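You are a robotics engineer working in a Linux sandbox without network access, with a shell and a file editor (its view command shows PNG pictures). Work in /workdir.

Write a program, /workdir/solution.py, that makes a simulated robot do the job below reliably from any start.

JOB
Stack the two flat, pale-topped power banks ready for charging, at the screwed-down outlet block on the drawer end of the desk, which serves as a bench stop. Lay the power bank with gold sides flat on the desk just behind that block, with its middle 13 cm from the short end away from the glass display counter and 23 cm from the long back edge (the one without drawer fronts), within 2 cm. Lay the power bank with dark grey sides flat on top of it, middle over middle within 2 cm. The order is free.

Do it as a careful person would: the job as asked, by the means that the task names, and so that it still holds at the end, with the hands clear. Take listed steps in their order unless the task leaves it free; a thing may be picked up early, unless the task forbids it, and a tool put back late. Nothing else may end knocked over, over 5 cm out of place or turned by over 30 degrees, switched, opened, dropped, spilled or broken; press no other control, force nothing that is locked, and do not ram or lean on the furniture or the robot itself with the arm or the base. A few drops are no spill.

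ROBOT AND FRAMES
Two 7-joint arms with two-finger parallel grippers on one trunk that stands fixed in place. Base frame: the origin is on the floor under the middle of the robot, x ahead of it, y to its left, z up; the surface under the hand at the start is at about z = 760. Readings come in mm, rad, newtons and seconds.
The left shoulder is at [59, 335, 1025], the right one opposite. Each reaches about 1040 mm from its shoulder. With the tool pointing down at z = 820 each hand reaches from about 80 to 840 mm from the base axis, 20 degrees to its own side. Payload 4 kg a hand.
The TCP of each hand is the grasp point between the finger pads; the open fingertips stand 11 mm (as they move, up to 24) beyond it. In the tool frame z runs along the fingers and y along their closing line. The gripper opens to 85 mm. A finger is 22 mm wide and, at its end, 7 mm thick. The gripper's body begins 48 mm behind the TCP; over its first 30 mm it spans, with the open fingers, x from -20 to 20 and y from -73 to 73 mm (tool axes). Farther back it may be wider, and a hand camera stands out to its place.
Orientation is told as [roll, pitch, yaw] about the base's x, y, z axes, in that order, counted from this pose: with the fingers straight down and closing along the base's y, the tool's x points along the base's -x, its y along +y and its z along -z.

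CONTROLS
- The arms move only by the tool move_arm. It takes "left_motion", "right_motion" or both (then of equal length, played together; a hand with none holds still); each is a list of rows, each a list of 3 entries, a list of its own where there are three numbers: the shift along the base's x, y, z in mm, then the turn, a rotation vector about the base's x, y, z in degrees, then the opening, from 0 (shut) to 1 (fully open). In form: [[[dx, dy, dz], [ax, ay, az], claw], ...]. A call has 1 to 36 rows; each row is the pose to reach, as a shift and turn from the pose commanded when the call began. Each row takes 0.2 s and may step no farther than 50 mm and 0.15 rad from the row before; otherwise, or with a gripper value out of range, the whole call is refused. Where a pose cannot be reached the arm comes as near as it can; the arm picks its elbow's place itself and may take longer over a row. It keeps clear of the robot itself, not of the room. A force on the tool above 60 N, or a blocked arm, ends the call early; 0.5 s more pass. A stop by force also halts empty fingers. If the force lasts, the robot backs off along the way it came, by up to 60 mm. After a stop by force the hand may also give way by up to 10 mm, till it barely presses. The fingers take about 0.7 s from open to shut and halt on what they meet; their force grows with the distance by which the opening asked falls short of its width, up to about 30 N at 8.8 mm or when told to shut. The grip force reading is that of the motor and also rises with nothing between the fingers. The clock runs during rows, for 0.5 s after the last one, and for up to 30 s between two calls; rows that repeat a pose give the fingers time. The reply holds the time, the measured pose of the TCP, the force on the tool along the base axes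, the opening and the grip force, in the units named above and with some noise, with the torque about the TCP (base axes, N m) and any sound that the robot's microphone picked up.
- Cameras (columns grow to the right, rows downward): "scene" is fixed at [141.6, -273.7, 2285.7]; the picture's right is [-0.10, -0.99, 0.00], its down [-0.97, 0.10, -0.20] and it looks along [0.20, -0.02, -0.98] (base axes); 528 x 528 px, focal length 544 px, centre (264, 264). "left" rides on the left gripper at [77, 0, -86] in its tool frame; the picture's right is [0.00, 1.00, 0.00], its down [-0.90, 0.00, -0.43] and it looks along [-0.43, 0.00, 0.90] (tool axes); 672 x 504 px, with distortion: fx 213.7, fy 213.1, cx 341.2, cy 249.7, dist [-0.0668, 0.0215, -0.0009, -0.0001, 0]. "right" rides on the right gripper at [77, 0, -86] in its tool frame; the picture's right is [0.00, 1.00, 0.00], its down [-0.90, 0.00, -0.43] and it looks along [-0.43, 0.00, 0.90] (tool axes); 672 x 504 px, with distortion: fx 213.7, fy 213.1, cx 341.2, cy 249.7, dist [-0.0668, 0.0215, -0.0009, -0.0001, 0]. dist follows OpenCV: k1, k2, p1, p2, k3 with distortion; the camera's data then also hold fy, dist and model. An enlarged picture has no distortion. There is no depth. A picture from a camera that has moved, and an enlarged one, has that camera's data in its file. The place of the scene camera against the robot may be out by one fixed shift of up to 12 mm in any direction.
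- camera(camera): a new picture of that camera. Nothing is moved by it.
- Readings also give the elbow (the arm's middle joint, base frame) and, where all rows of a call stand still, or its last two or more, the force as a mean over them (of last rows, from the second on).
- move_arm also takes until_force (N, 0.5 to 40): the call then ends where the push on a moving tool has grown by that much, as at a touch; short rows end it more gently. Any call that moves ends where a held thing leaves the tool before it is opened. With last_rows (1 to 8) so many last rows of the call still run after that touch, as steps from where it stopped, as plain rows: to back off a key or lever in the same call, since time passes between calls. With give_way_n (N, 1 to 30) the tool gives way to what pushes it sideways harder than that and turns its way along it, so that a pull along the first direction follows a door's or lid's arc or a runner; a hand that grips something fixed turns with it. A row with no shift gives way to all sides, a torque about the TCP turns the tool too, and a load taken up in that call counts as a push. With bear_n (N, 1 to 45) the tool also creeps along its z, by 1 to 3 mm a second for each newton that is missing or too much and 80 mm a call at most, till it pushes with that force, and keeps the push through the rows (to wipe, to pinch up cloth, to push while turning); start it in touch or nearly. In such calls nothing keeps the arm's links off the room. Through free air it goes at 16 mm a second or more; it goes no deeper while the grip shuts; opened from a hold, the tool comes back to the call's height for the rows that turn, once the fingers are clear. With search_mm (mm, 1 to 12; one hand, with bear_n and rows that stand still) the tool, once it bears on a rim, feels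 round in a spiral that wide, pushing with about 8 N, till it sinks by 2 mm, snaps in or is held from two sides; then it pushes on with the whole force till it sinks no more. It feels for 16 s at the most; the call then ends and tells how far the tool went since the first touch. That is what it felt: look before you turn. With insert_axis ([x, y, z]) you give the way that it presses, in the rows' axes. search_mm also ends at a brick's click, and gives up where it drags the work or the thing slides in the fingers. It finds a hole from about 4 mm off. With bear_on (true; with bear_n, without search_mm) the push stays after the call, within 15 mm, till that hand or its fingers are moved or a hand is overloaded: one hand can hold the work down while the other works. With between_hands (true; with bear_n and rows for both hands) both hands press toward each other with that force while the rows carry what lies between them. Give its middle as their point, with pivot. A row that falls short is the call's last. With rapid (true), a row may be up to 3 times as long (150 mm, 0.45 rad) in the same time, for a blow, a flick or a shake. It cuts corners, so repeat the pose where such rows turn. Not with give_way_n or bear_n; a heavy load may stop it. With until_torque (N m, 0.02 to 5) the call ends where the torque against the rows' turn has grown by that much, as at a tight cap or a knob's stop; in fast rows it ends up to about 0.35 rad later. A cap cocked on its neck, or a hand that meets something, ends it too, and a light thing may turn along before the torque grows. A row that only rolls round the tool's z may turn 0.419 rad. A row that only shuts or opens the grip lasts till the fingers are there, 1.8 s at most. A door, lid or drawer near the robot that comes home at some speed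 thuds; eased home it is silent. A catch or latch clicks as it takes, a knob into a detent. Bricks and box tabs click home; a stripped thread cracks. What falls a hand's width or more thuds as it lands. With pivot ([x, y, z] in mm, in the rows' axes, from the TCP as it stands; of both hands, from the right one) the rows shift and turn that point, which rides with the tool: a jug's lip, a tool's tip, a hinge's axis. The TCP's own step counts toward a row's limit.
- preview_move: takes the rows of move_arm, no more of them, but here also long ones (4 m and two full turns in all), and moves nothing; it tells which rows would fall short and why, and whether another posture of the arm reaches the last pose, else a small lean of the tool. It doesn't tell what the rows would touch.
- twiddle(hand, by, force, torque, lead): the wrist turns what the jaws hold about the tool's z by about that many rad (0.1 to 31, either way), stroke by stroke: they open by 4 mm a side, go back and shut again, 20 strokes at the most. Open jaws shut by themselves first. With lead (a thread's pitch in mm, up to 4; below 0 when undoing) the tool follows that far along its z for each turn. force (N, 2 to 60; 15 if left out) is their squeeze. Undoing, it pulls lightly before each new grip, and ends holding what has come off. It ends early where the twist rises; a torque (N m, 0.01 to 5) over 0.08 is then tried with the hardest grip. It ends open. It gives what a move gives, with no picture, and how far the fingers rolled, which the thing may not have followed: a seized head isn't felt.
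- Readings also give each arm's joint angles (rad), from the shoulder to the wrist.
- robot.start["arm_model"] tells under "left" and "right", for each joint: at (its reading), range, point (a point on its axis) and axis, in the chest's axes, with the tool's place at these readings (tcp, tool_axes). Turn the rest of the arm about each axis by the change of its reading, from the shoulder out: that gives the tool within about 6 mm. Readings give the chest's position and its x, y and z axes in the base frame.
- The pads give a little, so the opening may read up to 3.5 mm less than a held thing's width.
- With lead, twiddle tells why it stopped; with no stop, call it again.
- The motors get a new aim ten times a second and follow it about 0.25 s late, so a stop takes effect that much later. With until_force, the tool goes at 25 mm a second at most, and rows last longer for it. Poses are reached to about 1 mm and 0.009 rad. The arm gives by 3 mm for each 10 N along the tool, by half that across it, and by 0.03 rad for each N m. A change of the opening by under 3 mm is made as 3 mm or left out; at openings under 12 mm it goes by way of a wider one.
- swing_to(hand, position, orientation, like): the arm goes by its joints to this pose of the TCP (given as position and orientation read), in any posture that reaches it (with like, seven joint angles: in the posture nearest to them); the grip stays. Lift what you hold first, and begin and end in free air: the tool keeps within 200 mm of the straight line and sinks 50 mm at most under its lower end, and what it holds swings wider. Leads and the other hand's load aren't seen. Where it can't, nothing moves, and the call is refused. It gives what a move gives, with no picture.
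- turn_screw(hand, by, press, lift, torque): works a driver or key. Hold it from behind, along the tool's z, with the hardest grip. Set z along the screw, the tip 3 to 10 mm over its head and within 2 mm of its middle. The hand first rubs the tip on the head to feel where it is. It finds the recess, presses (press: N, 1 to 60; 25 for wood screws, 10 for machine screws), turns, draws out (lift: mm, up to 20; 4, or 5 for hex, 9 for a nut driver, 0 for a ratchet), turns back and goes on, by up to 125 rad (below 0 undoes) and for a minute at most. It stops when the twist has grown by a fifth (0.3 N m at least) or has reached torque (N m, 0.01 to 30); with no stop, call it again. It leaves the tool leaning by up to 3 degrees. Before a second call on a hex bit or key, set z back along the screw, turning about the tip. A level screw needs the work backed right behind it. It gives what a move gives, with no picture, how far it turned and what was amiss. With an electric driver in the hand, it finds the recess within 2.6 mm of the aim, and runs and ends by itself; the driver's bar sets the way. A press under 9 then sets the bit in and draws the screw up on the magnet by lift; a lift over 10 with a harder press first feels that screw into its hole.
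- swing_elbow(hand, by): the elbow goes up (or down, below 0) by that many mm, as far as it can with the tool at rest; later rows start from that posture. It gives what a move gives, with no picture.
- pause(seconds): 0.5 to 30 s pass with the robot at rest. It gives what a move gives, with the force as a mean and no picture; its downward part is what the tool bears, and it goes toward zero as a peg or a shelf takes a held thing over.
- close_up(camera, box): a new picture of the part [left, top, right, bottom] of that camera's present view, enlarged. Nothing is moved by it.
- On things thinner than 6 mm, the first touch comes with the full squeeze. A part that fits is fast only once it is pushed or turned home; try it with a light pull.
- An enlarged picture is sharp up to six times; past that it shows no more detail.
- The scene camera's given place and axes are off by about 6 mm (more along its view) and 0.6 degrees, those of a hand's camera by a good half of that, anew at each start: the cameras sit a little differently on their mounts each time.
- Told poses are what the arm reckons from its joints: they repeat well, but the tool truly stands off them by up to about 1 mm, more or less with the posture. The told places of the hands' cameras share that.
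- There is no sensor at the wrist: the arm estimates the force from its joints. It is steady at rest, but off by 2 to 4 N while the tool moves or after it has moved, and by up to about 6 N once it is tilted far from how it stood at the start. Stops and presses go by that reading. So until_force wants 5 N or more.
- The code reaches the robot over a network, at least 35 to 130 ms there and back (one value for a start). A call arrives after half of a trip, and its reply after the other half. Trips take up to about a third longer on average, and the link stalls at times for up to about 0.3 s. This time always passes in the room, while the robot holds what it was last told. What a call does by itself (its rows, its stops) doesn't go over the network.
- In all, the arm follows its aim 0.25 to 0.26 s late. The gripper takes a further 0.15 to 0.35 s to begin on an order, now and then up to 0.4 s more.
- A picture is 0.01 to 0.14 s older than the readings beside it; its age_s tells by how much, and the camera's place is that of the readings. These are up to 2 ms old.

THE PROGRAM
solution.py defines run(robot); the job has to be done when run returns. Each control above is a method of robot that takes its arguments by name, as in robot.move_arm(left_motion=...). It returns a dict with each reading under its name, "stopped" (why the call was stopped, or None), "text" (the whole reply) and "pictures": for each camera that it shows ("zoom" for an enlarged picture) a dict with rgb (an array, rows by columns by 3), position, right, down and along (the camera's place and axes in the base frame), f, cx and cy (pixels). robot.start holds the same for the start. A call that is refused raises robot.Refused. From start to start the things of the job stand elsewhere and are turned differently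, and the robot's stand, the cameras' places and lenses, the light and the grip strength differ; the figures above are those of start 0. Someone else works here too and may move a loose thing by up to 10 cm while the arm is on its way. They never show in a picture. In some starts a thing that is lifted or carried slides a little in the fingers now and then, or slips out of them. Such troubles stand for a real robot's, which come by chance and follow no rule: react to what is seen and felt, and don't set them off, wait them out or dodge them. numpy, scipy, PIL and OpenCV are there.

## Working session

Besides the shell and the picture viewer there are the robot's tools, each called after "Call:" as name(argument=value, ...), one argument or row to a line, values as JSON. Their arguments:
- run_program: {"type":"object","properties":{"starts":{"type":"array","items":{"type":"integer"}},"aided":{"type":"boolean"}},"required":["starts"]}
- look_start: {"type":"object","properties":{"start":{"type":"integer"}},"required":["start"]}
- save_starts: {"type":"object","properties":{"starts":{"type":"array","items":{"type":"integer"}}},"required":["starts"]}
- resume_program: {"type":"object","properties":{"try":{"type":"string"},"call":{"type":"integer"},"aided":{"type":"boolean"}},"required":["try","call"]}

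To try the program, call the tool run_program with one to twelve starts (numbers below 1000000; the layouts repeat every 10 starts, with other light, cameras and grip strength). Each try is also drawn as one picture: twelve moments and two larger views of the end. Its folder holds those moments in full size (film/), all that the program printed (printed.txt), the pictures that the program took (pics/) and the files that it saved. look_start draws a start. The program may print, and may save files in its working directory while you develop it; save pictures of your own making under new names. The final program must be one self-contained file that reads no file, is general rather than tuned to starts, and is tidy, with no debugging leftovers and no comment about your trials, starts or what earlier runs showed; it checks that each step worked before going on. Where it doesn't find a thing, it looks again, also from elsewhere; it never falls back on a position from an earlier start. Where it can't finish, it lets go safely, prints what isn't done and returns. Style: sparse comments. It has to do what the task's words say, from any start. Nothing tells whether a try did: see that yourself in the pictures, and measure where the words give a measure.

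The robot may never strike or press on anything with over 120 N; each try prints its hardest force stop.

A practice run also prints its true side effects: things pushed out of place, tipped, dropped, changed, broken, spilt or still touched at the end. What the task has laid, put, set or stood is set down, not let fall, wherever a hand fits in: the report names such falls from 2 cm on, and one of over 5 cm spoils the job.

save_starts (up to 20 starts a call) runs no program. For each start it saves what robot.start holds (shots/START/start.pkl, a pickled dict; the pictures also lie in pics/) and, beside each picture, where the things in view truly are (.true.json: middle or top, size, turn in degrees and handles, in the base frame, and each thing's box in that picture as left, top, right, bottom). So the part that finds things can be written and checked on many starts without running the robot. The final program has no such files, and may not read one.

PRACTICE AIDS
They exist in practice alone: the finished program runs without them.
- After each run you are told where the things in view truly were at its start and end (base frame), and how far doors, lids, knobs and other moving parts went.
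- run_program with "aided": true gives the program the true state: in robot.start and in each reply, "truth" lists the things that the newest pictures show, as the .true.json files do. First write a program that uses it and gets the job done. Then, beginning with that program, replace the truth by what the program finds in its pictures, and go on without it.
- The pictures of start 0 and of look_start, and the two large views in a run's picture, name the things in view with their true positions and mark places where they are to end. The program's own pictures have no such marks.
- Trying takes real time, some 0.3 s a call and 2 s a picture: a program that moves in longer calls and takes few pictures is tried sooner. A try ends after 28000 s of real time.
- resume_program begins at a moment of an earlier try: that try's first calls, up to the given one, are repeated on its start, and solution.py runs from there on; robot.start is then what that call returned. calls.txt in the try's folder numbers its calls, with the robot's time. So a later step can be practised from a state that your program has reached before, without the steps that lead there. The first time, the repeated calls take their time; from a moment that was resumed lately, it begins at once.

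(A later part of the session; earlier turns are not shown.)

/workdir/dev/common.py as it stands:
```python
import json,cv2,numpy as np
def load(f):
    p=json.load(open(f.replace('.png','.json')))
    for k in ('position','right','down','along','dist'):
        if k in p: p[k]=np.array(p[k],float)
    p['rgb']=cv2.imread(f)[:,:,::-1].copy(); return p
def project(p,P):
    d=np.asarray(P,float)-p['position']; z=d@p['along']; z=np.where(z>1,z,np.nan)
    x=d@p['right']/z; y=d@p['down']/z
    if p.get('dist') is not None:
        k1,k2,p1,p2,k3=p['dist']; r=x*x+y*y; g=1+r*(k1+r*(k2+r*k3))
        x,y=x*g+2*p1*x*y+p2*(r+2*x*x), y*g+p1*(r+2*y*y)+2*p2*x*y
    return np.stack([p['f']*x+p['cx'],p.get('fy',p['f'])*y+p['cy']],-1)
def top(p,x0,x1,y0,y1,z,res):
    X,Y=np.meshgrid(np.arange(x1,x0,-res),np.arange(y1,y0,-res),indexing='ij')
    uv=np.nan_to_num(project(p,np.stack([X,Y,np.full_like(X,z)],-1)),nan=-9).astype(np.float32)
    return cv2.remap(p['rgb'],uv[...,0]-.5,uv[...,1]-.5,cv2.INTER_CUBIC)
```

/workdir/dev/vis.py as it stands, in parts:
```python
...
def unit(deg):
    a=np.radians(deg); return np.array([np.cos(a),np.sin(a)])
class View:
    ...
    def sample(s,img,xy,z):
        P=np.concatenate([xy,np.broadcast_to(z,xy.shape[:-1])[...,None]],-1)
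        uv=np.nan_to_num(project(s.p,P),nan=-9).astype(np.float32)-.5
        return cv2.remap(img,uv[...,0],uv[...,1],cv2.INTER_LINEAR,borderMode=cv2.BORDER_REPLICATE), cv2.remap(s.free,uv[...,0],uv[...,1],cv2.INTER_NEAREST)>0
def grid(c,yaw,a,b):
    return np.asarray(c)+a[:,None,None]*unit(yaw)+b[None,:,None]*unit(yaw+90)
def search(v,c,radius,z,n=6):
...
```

```bash
cd /workdir; ls . dev runs; cat >> dev/vis.py <<'EOF'

def outline(L,W):
    a=np.linspace(-(L/2-10),L/2-10,33); b=np.linspace(-(W/2-9),W/2-9,15)
    pts=[np.c_[a,np.full_like(a,s*W/2)] for s in (1,-1)]+[np.c_[np.full_like(b,s*L/2),b] for s in (1,-1)]
    side=np.concatenate([np.full(len(p),i) for i,p in enumerate(pts)])
    return np.vstack(pts), np.array([[0,1.],[0,-1],[1,0],[-1,0]])[side], side
def refine(v,c,yaw,z):
    c=np.array(c,float); L,W=98.,50.
    for reach in (4.5,3.,2.):
        R=np.array([unit(yaw),unit(yaw+90)])
        P,N,side=outline(L,W)
        t=np.arange(-reach-2,reach+2.01,.25)
        xy=c+(P[:,None]+t[None,:,None]*N[:,None])@R
        prof,ok=v.sample(v.blue,xy,z); ok=ok.all(1)
        g=-ndimage.gaussian_filter(prof,(.7,2),order=(0,1))[:,8:-8]*4
        k=g.argmax(1); d=t[8:-8][k]; st=g.max(1)
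        w0=ok*np.clip(st,0,None)/(np.abs(st)+.02)*(k>0)*(k<g.shape[1]-1)
        A=np.c_[N,P[:,0]*N[:,1]-P[:,1]*N[:,0],abs(N)/2]
        prior=np.diag([.01,.01,.01,.05,.05]); w=w0
        for _ in range(6):
            x=np.linalg.lstsq(np.vstack([A*w[:,None],prior]),np.r_[d*w,0,0,0,.05*(98-L),.05*(50-W)],rcond=None)[0]
            r=d-A@x; w=w0/np.sqrt(1+(r/.7)**2)
        c=c+x[:2]@R; yaw+=np.degrees(x[2]); L+=x[3]; W+=x[4]
    good=ok&(abs(r)<1)&(st>.012)
    sup=np.array([good[side==i].sum()/max(ok[side==i].sum(),.4*(side==i).sum()) for i in range(4)])
    R=np.array([unit(yaw),unit(yaw+90)]); P,N,side=outline(L,W)
    face,fok=v.sample(v.rgb,grid(c,yaw,np.linspace(-42,42,29),np.linspace(-19,19,13)),z)
    face=face[fok]/v.white if fok.any() else np.zeros((1,3))
    rim,ok=v.sample(v.rgb,c+(P[:,None]+np.arange(0,4,.5)[None,:,None]*N[:,None])@R,z); ok=ok.all(1)
    rim=rim/v.white
    low=rim[np.arange(len(rim)),rim[...,2].argmin(1)][ok&good]
    if not len(low): low=np.ones((1,3))
    fm=np.median(face,0)
    drop=fm-low
    strong=low[np.argsort(low[:,2])[:max(1,len(low)//2)]]
    s=np.median(strong,0)
    yellow=np.median((strong[:,:2].mean(1)-strong[:,2])/np.maximum(1-strong[:,2],.1))
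    return dict(c=c,yaw=yaw%180,L=L,W=W,sup=sup,face=fm,dark=np.percentile(face.mean(1),3),rim=s,yellow=yellow)
EOF
cat > /tmp/t.py <<'EOF'
import sys,time,pickle; sys.path.insert(0,'dev')
from common import *; from vis import *
np.set_printoptions(precision=2,suppress=True,linewidth=200)
out={'G':[],'K':[],'-':[]}
for i in range(20):
  for cam in ('left','right'):
    f=f'shots/{i}/pics/000_{cam}.png'; p=load(f); v=View(p)
    T=[t for t in json.load(open(f'shots/{i}/pics/000_scene.true.json'))['things'] if t['name']=='power bank']
    for sc,xy,yaw,sd in search(v,np.array([480.,-30]),330,773.5,4):
        d=[np.linalg.norm(xy-t['centre'][:2]) for t in T]; j=np.argmin(d)
        k=('G' if T[j]['size'][1]==50 else 'K') if d[j]<16 else '-'
        r=refine(v,xy,yaw,773.5)
        out[k].append(f"{k} {i:2d}{cam[0]} {sc:.2f} dyaw {r['yaw']-T[j]['yaw']:5.1f} L {r['L']:.1f} W {r['W']:.1f} sup {r['sup']} face {r['face']} dk {r['dark']:.2f} rim {r['rim']} y {r['yellow']:.2f}")
for k in 'GK': print('\n'.join(out[k]))
print('\n'.join(sorted(out['-'],key=lambda s:-float(s.split(' dk ')[1].split()[0]))[:25]))
EOF
python3 /tmp/t.py
```

```text
.:
dev
pics
runs
shots
solution.py
start0

dev:
common.py
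vis.py

runs:
002_start0
G  0l 0.72 dyaw  -0.5 L 100.2 W 46.7 sup [1. 1. 1. 1.] face [0.98 0.98 0.97] dk 0.95 rim [0.65 0.63 0.58] y 0.22
G  0r 0.78 dyaw  -0.1 L 95.5 W 46.3 sup [1. 1. 1. 1.] face [0.94 0.93 0.91] dk 0.89 rim [0.57 0.48 0.3 ] y 0.32
G  1l 0.60 dyaw   0.1 L 96.2 W 45.1 sup [1. 1. 1. 1.] face [1.06 1.09 1.13] dk 1.04 rim [0.63 0.6  0.54] y 0.15
G  1r 0.81 dyaw  -0.3 L 94.8 W 46.7 sup [1. 1. 1. 1.] face [1.02 1.01 1.02] dk 0.96 rim [0.59 0.5  0.3 ] y 0.34
G  2l 0.74 dyaw   0.5 L 95.7 W 45.4 sup [1. 1. 1. 1.] face [0.99 0.98 0.97] dk 0.94 rim [0.53 0.45 0.31] y 0.26
G  2r 0.82 dyaw   0.5 L 99.8 W 47.4 sup [1. 1. 1. 1.] face [0.86 0.82 0.79] dk 0.78 rim [0.49 0.42 0.27] y 0.23
G  3l 0.83 dyaw   0.0 L 99.1 W 47.1 sup [1. 1. 1. 1.] face [0.98 0.98 0.98] dk 0.95 rim [0.58 0.51 0.35] y 0.28
G  3r 0.80 dyaw   0.1 L 94.1 W 45.6 sup [1. 1. 1. 1.] face [0.93 0.91 0.89] dk 0.87 rim [0.53 0.45 0.3 ] y 0.26
G  4l 0.79 dyaw   0.0 L 94.8 W 45.4 sup [1. 1. 1. 1.] face [1.01 1.03 1.08] dk 1.01 rim [0.62 0.55 0.38] y 0.34
G  4r 0.79 dyaw  -0.9 L 95.9 W 48.3 sup [1. 1. 1. 1.] face [1.   1.   1.02] dk 0.99 rim [0.62 0.53 0.34] y 0.36
G  5l 0.78 dyaw  -0.2 L 95.8 W 45.8 sup [1. 1. 1. 1.] face [1.01 1.03 1.07] dk 0.98 rim [0.6  0.53 0.36] y 0.33
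G  5r 0.74 dyaw   0.0 L 93.6 W 46.1 sup [1. 1. 1. 1.] face [1.   1.01 1.02] dk 0.96 rim [0.58 0.48 0.31] y 0.31
G  6l 0.78 dyaw  -0.5 L 97.6 W 46.0 sup [1. 1. 1. 1.] face [1.02 1.03 1.06] dk 1.01 rim [0.65 0.63 0.58] y 0.14
G  6r 0.49 dyaw  -0.2 L 98.0 W 46.0 sup [1. 1. 0. 1.] face [1.05 1.05 1.07] dk 1.02 rim [0.64 0.54 0.32] y 0.37
G  7l 0.78 dyaw  -0.6 L 95.8 W 45.4 sup [1. 1. 1. 1.] face [1. 1. 1.] dk 0.98 rim [0.6  0.55 0.46] y 0.21
G  7r 0.79 dyaw   0.1 L 95.6 W 45.9 sup [1. 1. 1. 1.] face [1.   1.   0.98] dk 0.95 rim [0.56 0.47 0.29] y 0.32
G  8l 0.84 dyaw  -0.3 L 97.5 W 46.4 sup [1. 1. 1. 1.] face [1.05 1.06 1.09] dk 1.03 rim [0.56 0.49 0.34] y 0.28
G  9l 0.75 dyaw   0.3 L 98.0 W 46.7 sup [1. 1. 1. 1.] face [1.   1.   1.02] dk 0.97 rim [0.71 0.57 0.34] y 0.45
G  9r 0.81 dyaw   0.2 L 96.9 W 46.3 sup [1. 1. 1. 1.] face [0.92 0.9  0.85] dk 0.86 rim [0.57 0.49 0.32] y 0.29
G 10l 0.59 dyaw  -0.4 L 95.2 W 44.7 sup [1. 1. 1. 1.] face [1.02 1.05 1.1 ] dk 1.00 rim [0.58 0.55 0.5 ] y 0.18
G 10r 0.81 dyaw  -0.6 L 94.8 W 47.3 sup [1. 1. 1. 1.] face [1.02 1.03 1.05] dk 0.96 rim [0.59 0.49 0.3 ] y 0.32
G 11l 0.69 dyaw  -0.3 L 95.8 W 44.7 sup [1. 1. 1. 1.] face [1.05 1.09 1.14] dk 1.05 rim [0.68 0.67 0.64] y 0.11
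G 11r 0.78 dyaw  -0.6 L 94.0 W 47.2 sup [1. 1. 1. 1.] face [1.05 1.06 1.08] dk 1.02 rim [0.59 0.5  0.33] y 0.31
G 12l 0.81 dyaw   0.5 L 97.1 W 46.8 sup [1. 1. 1. 1.] face [0.97 0.97 0.97] dk 0.94 rim [0.63 0.57 0.35] y 0.37
G 12r 0.76 dyaw   0.9 L 96.6 W 46.7 sup [1. 1. 1. 1.] face [0.98 0.96 0.94] dk 0.93 rim [0.59 0.51 0.38] y 0.26
G 13l 0.78 dyaw  -0.2 L 98.0 W 46.3 sup [1. 1. 1. 1.] face [1.06 1.08 1.1 ] dk 1.02 rim [0.62 0.58 0.45] y 0.25
G 13r 0.72 dyaw   0.2 L 93.6 W 45.8 sup [1. 1. 1. 1.] face [1.02 1.02 1.02] dk 0.97 rim [0.65 0.59 0.47] y 0.26
G 14l 0.66 dyaw  -0.5 L 99.5 W 46.4 sup [1.  1.  1.  0.8] face [0.97 0.98 1.  ] dk 0.92 rim [0.57 0.53 0.43] y 0.20
G 14r 0.83 dyaw   0.1 L 97.4 W 47.8 sup [1. 1. 1. 1.] face [0.93 0.91 0.89] dk 0.87 rim [0.55 0.47 0.33] y 0.27
G 15l 0.61 dyaw  -0.6 L 95.6 W 45.1 sup [1. 1. 1. 1.] face [1.02 1.02 1.02] dk 0.94 rim [0.63 0.59 0.51] y 0.18
G 15r 0.78 dyaw  -0.4 L 94.8 W 46.0 sup [1. 1. 1. 1.] face [0.91 0.9  0.88] dk 0.84 rim [0.56 0.49 0.36] y 0.25
G 16l 0.67 dyaw  -0.2 L 95.9 W 45.4 sup [1.   1.   1.   0.73] face [1.01 1.02 1.04] dk 0.99 rim [0.6  0.54 0.4 ] y 0.29
G 16r 0.45 dyaw  -0.3 L 98.0 W 45.7 sup [1. 1. 0. 1.] face [1.02 1.   0.99] dk 0.98 rim [0.66 0.56 0.31] y 0.44
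G 17l 0.57 dyaw   0.0 L 99.7 W 47.0 sup [1.   1.   1.   0.33] face [1.   1.   1.01] dk 1.00 rim [0.74 0.6  0.42] y 0.43
G 17r 0.79 dyaw  -0.8 L 95.4 W 47.0 sup [1. 1. 1. 1.] face [1.   1.06 1.08] dk 1.02 rim [0.64 0.51 0.31] y 0.38
G 18l 0.83 dyaw  -0.2 L 96.4 W 46.7 sup [1. 1. 1. 1.] face [1.   1.01 1.04] dk 0.98 rim [0.76 0.63 0.36] y 0.52
G 19l 0.58 dyaw   0.4 L 96.7 W 45.5 sup [1.   1.   1.   0.93] face [0.96 0.96 0.95] dk 0.90 rim [0.54 0.49 0.37] y 0.23
G 19r 0.82 dyaw  -0.2 L 96.4 W 46.4 sup [1. 1. 1. 1.] face [0.91 0.88 0.86] dk 0.84 rim [0.56 0.49 0.35] y 0.26
K  0l 0.63 dyaw  -0.3 L 99.7 W 51.3 sup [1.   0.61 1.   1.  ] face [0.95 0.97 1.06] dk 0.93 rim [0.25 0.24 0.23] y 0.02
K  0r 0.84 dyaw  -0.1 L 96.0 W 49.4 sup [1. 1. 1. 1.] face [0.89 0.9  0.97] dk 0.88 rim [0.57 0.55 0.53] y 0.05
K  1l 0.74 dyaw   0.3 L 96.1 W 49.4 sup [1. 1. 1. 1.] face [0.9  0.96 1.11] dk 0.92 rim [0.22 0.22 0.23] y -0.02
K  1r 0.82 dyaw   0.2 L 94.7 W 49.2 sup [1. 1. 1. 1.] face [0.82 0.85 0.96] dk 0.83 rim [0.32 0.3  0.29] y 0.01
K  2l 0.79 dyaw   0.5 L 96.9 W 49.4 sup [1. 1. 1. 1.] face [1.03 1.05 1.18] dk 1.04 rim [0.24 0.23 0.21] y 0.02
K  2r 0.89 dyaw   0.2 L 99.0 W 51.8 sup [1. 1. 1. 1.] face [0.92 0.92 1.  ] dk 0.91 rim [0.39 0.38 0.39] y -0.01
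K  3l 0.51 dyaw  -0.3 L 98.0 W 51.2 sup [1. 1. 1. 0.] face [1.   1.03 1.15] dk 1.01 rim [0.28 0.28 0.28] y -0.00
K  3r 0.83 dyaw  -0.0 L 94.3 W 49.0 sup [1. 1. 1. 1.] face [0.96 0.97 1.06] dk 0.97 rim [0.39 0.38 0.41] y -0.03
K  4l 0.51 dyaw  -0.2 L 98.0 W 49.4 sup [1. 1. 1. 0.] face [0.89 0.92 1.06] dk 0.92 rim [0.24 0.25 0.24] y 0.00
K  4r 0.85 dyaw  -0.6 L 96.0 W 49.9 sup [1. 1. 1. 1.] face [0.93 0.91 1.  ] dk 0.91 rim [0.46 0.42 0.4 ] y 0.06
K  5l 0.83 dyaw  -0.2 L 97.0 W 49.6 sup [1. 1. 1. 1.] face [0.99 1.01 1.13] dk 1.00 rim [0.28 0.27 0.27] y 0.02
K  5r 0.84 dyaw   0.0 L 94.1 W 48.6 sup [1. 1. 1. 1.] face [0.97 0.98 1.06] dk 0.97 rim [0.51 0.45 0.43] y 0.08
K  6l 0.74 dyaw  -0.1 L 98.9 W 50.9 sup [1. 1. 1. 1.] face [1.02 1.05 1.19] dk 1.04 rim [0.28 0.27 0.27] y 0.00
K  6r 0.90 dyaw  -0.4 L 96.8 W 50.4 sup [1. 1. 1. 1.] face [0.96 0.98 1.1 ] dk 0.98 rim [0.25 0.25 0.27] y -0.02
K  7l 0.75 dyaw  -0.6 L 96.2 W 49.5 sup [1. 1. 1. 1.] face [0.97 1.   1.11] dk 0.98 rim [0.36 0.33 0.32] y 0.03
K  7r 0.88 dyaw  -0.1 L 96.2 W 49.9 sup [1. 1. 1. 1.] face [0.94 0.96 1.06] dk 0.93 rim [0.25 0.24 0.24] y -0.00
K  8l 0.82 dyaw  -0.2 L 98.4 W 50.6 sup [1. 1. 1. 1.] face [0.94 0.97 1.11] dk 0.97 rim [0.28 0.24 0.23] y 0.04
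K  8r 0.79 dyaw  -0.3 L 95.1 W 49.9 sup [0.53 1.   1.   1.  ] face [0.86 0.87 0.96] dk 0.88 rim [0.24 0.24 0.25] y -0.01
K  9r 0.86 dyaw   0.3 L 96.3 W 49.9 sup [1. 1. 1. 1.] face [0.92 0.92 0.98] dk 0.90 rim [0.46 0.44 0.44] y 0.02
K 10l 0.78 dyaw  -0.2 L 95.4 W 48.6 sup [1.   0.97 1.   1.  ] face [0.91 0.95 1.11] dk 0.93 rim [0.21 0.22 0.23] y -0.02
K 10r 0.86 dyaw  -0.2 L 95.4 W 49.5 sup [1. 1. 1. 1.] face [0.87 0.91 1.03] dk 0.88 rim [0.36 0.33 0.33] y 0.01
K 11l 0.72 dyaw  -0.2 L 94.9 W 49.7 sup [1.   0.85 1.   1.  ] face [0.98 1.02 1.16] dk 0.97 rim [0.24 0.24 0.26] y -0.02
K 11r 0.82 dyaw  -0.3 L 95.1 W 49.3 sup [1. 1. 1. 1.] face [0.93 0.95 1.06] dk 0.91 rim [0.39 0.37 0.38] y 0.00
K 12r 0.86 dyaw   0.5 L 95.9 W 50.1 sup [1. 1. 1. 1.] face [0.97 0.98 1.05] dk 0.96 rim [0.54 0.53 0.54] y -0.00
K 13l 0.80 dyaw  -0.1 L 99.4 W 50.8 sup [1. 1. 1. 1.] face [0.93 0.97 1.08] dk 0.97 rim [0.34 0.34 0.34] y -0.00
K 13r 0.81 dyaw  -0.0 L 94.0 W 48.6 sup [1. 1. 1. 1.] face [0.93 0.94 1.03] dk 0.93 rim [0.67 0.65 0.63] y 0.07
K 14l 0.76 dyaw   0.1 L 100.4 W 50.9 sup [1. 1. 1. 1.] face [0.99 1.04 1.18] dk 1.02 rim [0.3  0.3  0.31] y -0.02
K 14r 0.88 dyaw   0.2 L 97.1 W 50.3 sup [1. 1. 1. 1.] face [0.94 0.95 1.06] dk 0.93 rim [0.61 0.59 0.58] y 0.04
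K 15l 0.75 dyaw  -0.3 L 95.7 W 49.6 sup [1. 1. 1. 1.] face [1.01 1.03 1.14] dk 1.02 rim [0.28 0.26 0.26] y 0.02
K 15r 0.88 dyaw  -0.3 L 94.8 W 49.2 sup [1. 1. 1. 1.] face [0.93 0.94 1.04] dk 0.93 rim [0.53 0.5  0.51] y 0.03
K 16l 0.70 dyaw  -0.3 L 96.1 W 49.7 sup [1. 1. 1. 1.] face [0.97 1.02 1.12] dk 0.98 rim [0.32 0.32 0.32] y -0.00
K 16r 0.86 dyaw  -0.5 L 95.8 W 50.0 sup [1. 1. 1. 1.] face [0.92 0.93 1.02] dk 0.92 rim [0.27 0.28 0.29] y -0.02
K 17l 0.72 dyaw   0.0 L 100.4 W 51.2 sup [1. 1. 1. 1.] face [1.   1.   1.01] dk 1.00 rim [0.37 0.31 0.28] y 0.08
K 17r 0.87 dyaw  -0.4 L 96.0 W 49.6 sup [1. 1. 1. 1.] face [1.   1.01 1.1 ] dk 1.01 rim [0.5  0.43 0.41] y 0.11
K 19l 0.74 dyaw   0.5 L 97.7 W 49.5 sup [1. 1. 1. 1.] face [0.96 1.   1.11] dk 0.97 rim [0.26 0.26 0.27] y -0.01
K 19r 0.87 dyaw   0.2 L 95.8 W 49.6 sup [1. 1. 1. 1.] face [0.91 0.92 1.03] dk 0.91 rim [0.54 0.51 0.5 ] y 0.04
- 18r 0.48 dyaw -25.0 L 93.8 W 52.0 sup [0.61 0.21 0.53 0.07] face [1.03 1.06 1.08] dk 1.00 rim [0.15 0.14 0.12] y 0.03
- 18l 0.52 dyaw -81.2 L 101.0 W 53.7 sup [0.3  0.03 0.64 0.13] face [0.99 0.98 0.98] dk 0.95 rim [0.17 0.13 0.11] y 0.05
-  4l 0.54 dyaw -27.8 L 97.5 W 48.1 sup [0.3 1.  0.7 1. ] face [0.94 0.96 1.  ] dk 0.93 rim [0.31 0.41 0.41] y -0.17
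-  9l 0.52 dyaw -103.2 L 104.2 W 56.2 sup [0.06 0.55 1.   0.4 ] face [1.   0.94 0.93] dk 0.82 rim [0.26 0.21 0.19] y 0.06
- 13l 0.51 dyaw -29.2 L 94.1 W 46.7 sup [0.97 0.56 0.83 0.73] face [1.08 1.09 1.11] dk 0.80 rim [0.68 0.68 0.67] y 0.04
- 16r 0.50 dyaw  84.9 L 97.8 W 55.9 sup [0.26 0.03 0.47 0.67] face [1.01 1.   0.99] dk 0.74 rim [0.65 0.63 0.64] y 0.01
- 12l 0.49 dyaw -26.5 L 100.1 W 46.8 sup [0.73 0.45 0.53 0.8 ] face [1.   1.02 1.06] dk 0.72 rim [0.59 0.57 0.55] y 0.05
- 14l 0.51 dyaw  22.3 L 95.1 W 46.5 sup [0.97 0.39 0.93 0.73] face [1.   1.04 1.1 ] dk 0.72 rim [0.62 0.63 0.63] y -0.02
- 18l 0.50 dyaw  19.8 L 98.6 W 46.1 sup [0.85 0.36 0.8  0.8 ] face [0.99 1.   1.04] dk 0.70 rim [0.62 0.57 0.54] y 0.12
- 13l 0.59 dyaw -30.1 L 105.5 W 46.3 sup [0.06 0.64 1.   1.  ] face [0.87 0.88 0.88] dk 0.69 rim [0.34 0.33 0.31] y 0.03
-  2l 0.60 dyaw -28.5 L 102.1 W 43.9 sup [0.52 0.65 0.8  0.9 ] face [0.89 0.88 0.89] dk 0.68 rim [0.49 0.47 0.44] y 0.06
-  8r 0.48 dyaw  18.2 L 92.7 W 53.8 sup [0.18 0.3  0.6  1.  ] face [1.03 1.01 1.01] dk 0.68 rim [0.58 0.58 0.56] y 0.04
-  9r 0.51 dyaw  22.7 L 92.6 W 54.0 sup [0.06 0.17 1.   0.83] face [0.96 0.96 0.95] dk 0.68 rim [0.62 0.6  0.58] y 0.07
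- 17l 0.50 dyaw -29.7 L 98.6 W 47.1 sup [0.91 0.45 0.13 0.93] face [0.99 0.91 0.85] dk 0.68 rim [0.64 0.55 0.48] y 0.22
-  4r 0.53 dyaw -120.0 L 98.1 W 54.0 sup [0.21 1.   0.53 0.4 ] face [0.93 0.88 0.86] dk 0.65 rim [0.76 0.73 0.73] y 0.10
- 12r 0.57 dyaw -30.6 L 91.8 W 47.1 sup [0.67 0.39 0.6  0.53] face [0.92 0.92 0.9 ] dk 0.65 rim [0.44 0.44 0.44] y 0.01
-  0l 0.51 dyaw -29.2 L 97.4 W 49.0 sup [0.45 0.47 0.07 1.  ] face [0.86 0.85 0.87] dk 0.64 rim [0.5  0.49 0.46] y 0.05
-  6r 0.48 dyaw  21.1 L 93.2 W 51.9 sup [0.12 0.14 1.   1.  ] face [1.02 1.03 1.06] dk 0.63 rim [0.56 0.56 0.56] y -0.00
- 14r 0.57 dyaw -29.1 L 92.6 W 41.5 sup [0.94 0.52 0.87 1.  ] face [0.89 0.87 0.86] dk 0.62 rim [0.35 0.35 0.35] y 0.02
- 18r 0.62 dyaw -30.3 L 93.7 W 44.7 sup [1.   0.48 0.87 0.87] face [0.86 0.85 0.85] dk 0.62 rim [0.35 0.35 0.36] y 0.01
- 14r 0.51 dyaw -119.1 L 100.5 W 57.2 sup [0.21 1.   0.47 0.87] face [0.88 0.87 0.87] dk 0.59 rim [0.72 0.7  0.7 ] y 0.05
-  9l 0.54 dyaw -119.6 L 100.9 W 51.2 sup [1.   0.55 0.6  1.  ] face [0.89 0.81 0.83] dk 0.58 rim [0.58 0.53 0.53] y 0.06
- 13r 0.56 dyaw -31.8 L 97.0 W 47.3 sup [0.55 0.58 1.   0.87] face [0.82 0.81 0.8 ] dk 0.58 rim [0.38 0.39 0.4 ] y 0.01
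-  1r 0.52 dyaw -29.8 L 90.6 W 46.2 sup [0.61 0.61 0.8  0.87] face [0.81 0.8  0.79] dk 0.57 rim [0.35 0.34 0.35] y 0.01
- 19r 0.53 dyaw -29.3 L 91.3 W 44.5 sup [0.97 0.61 0.73 0.8 ] face [0.73 0.74 0.74] dk 0.57 rim [0.29 0.31 0.32] y 0.00
```

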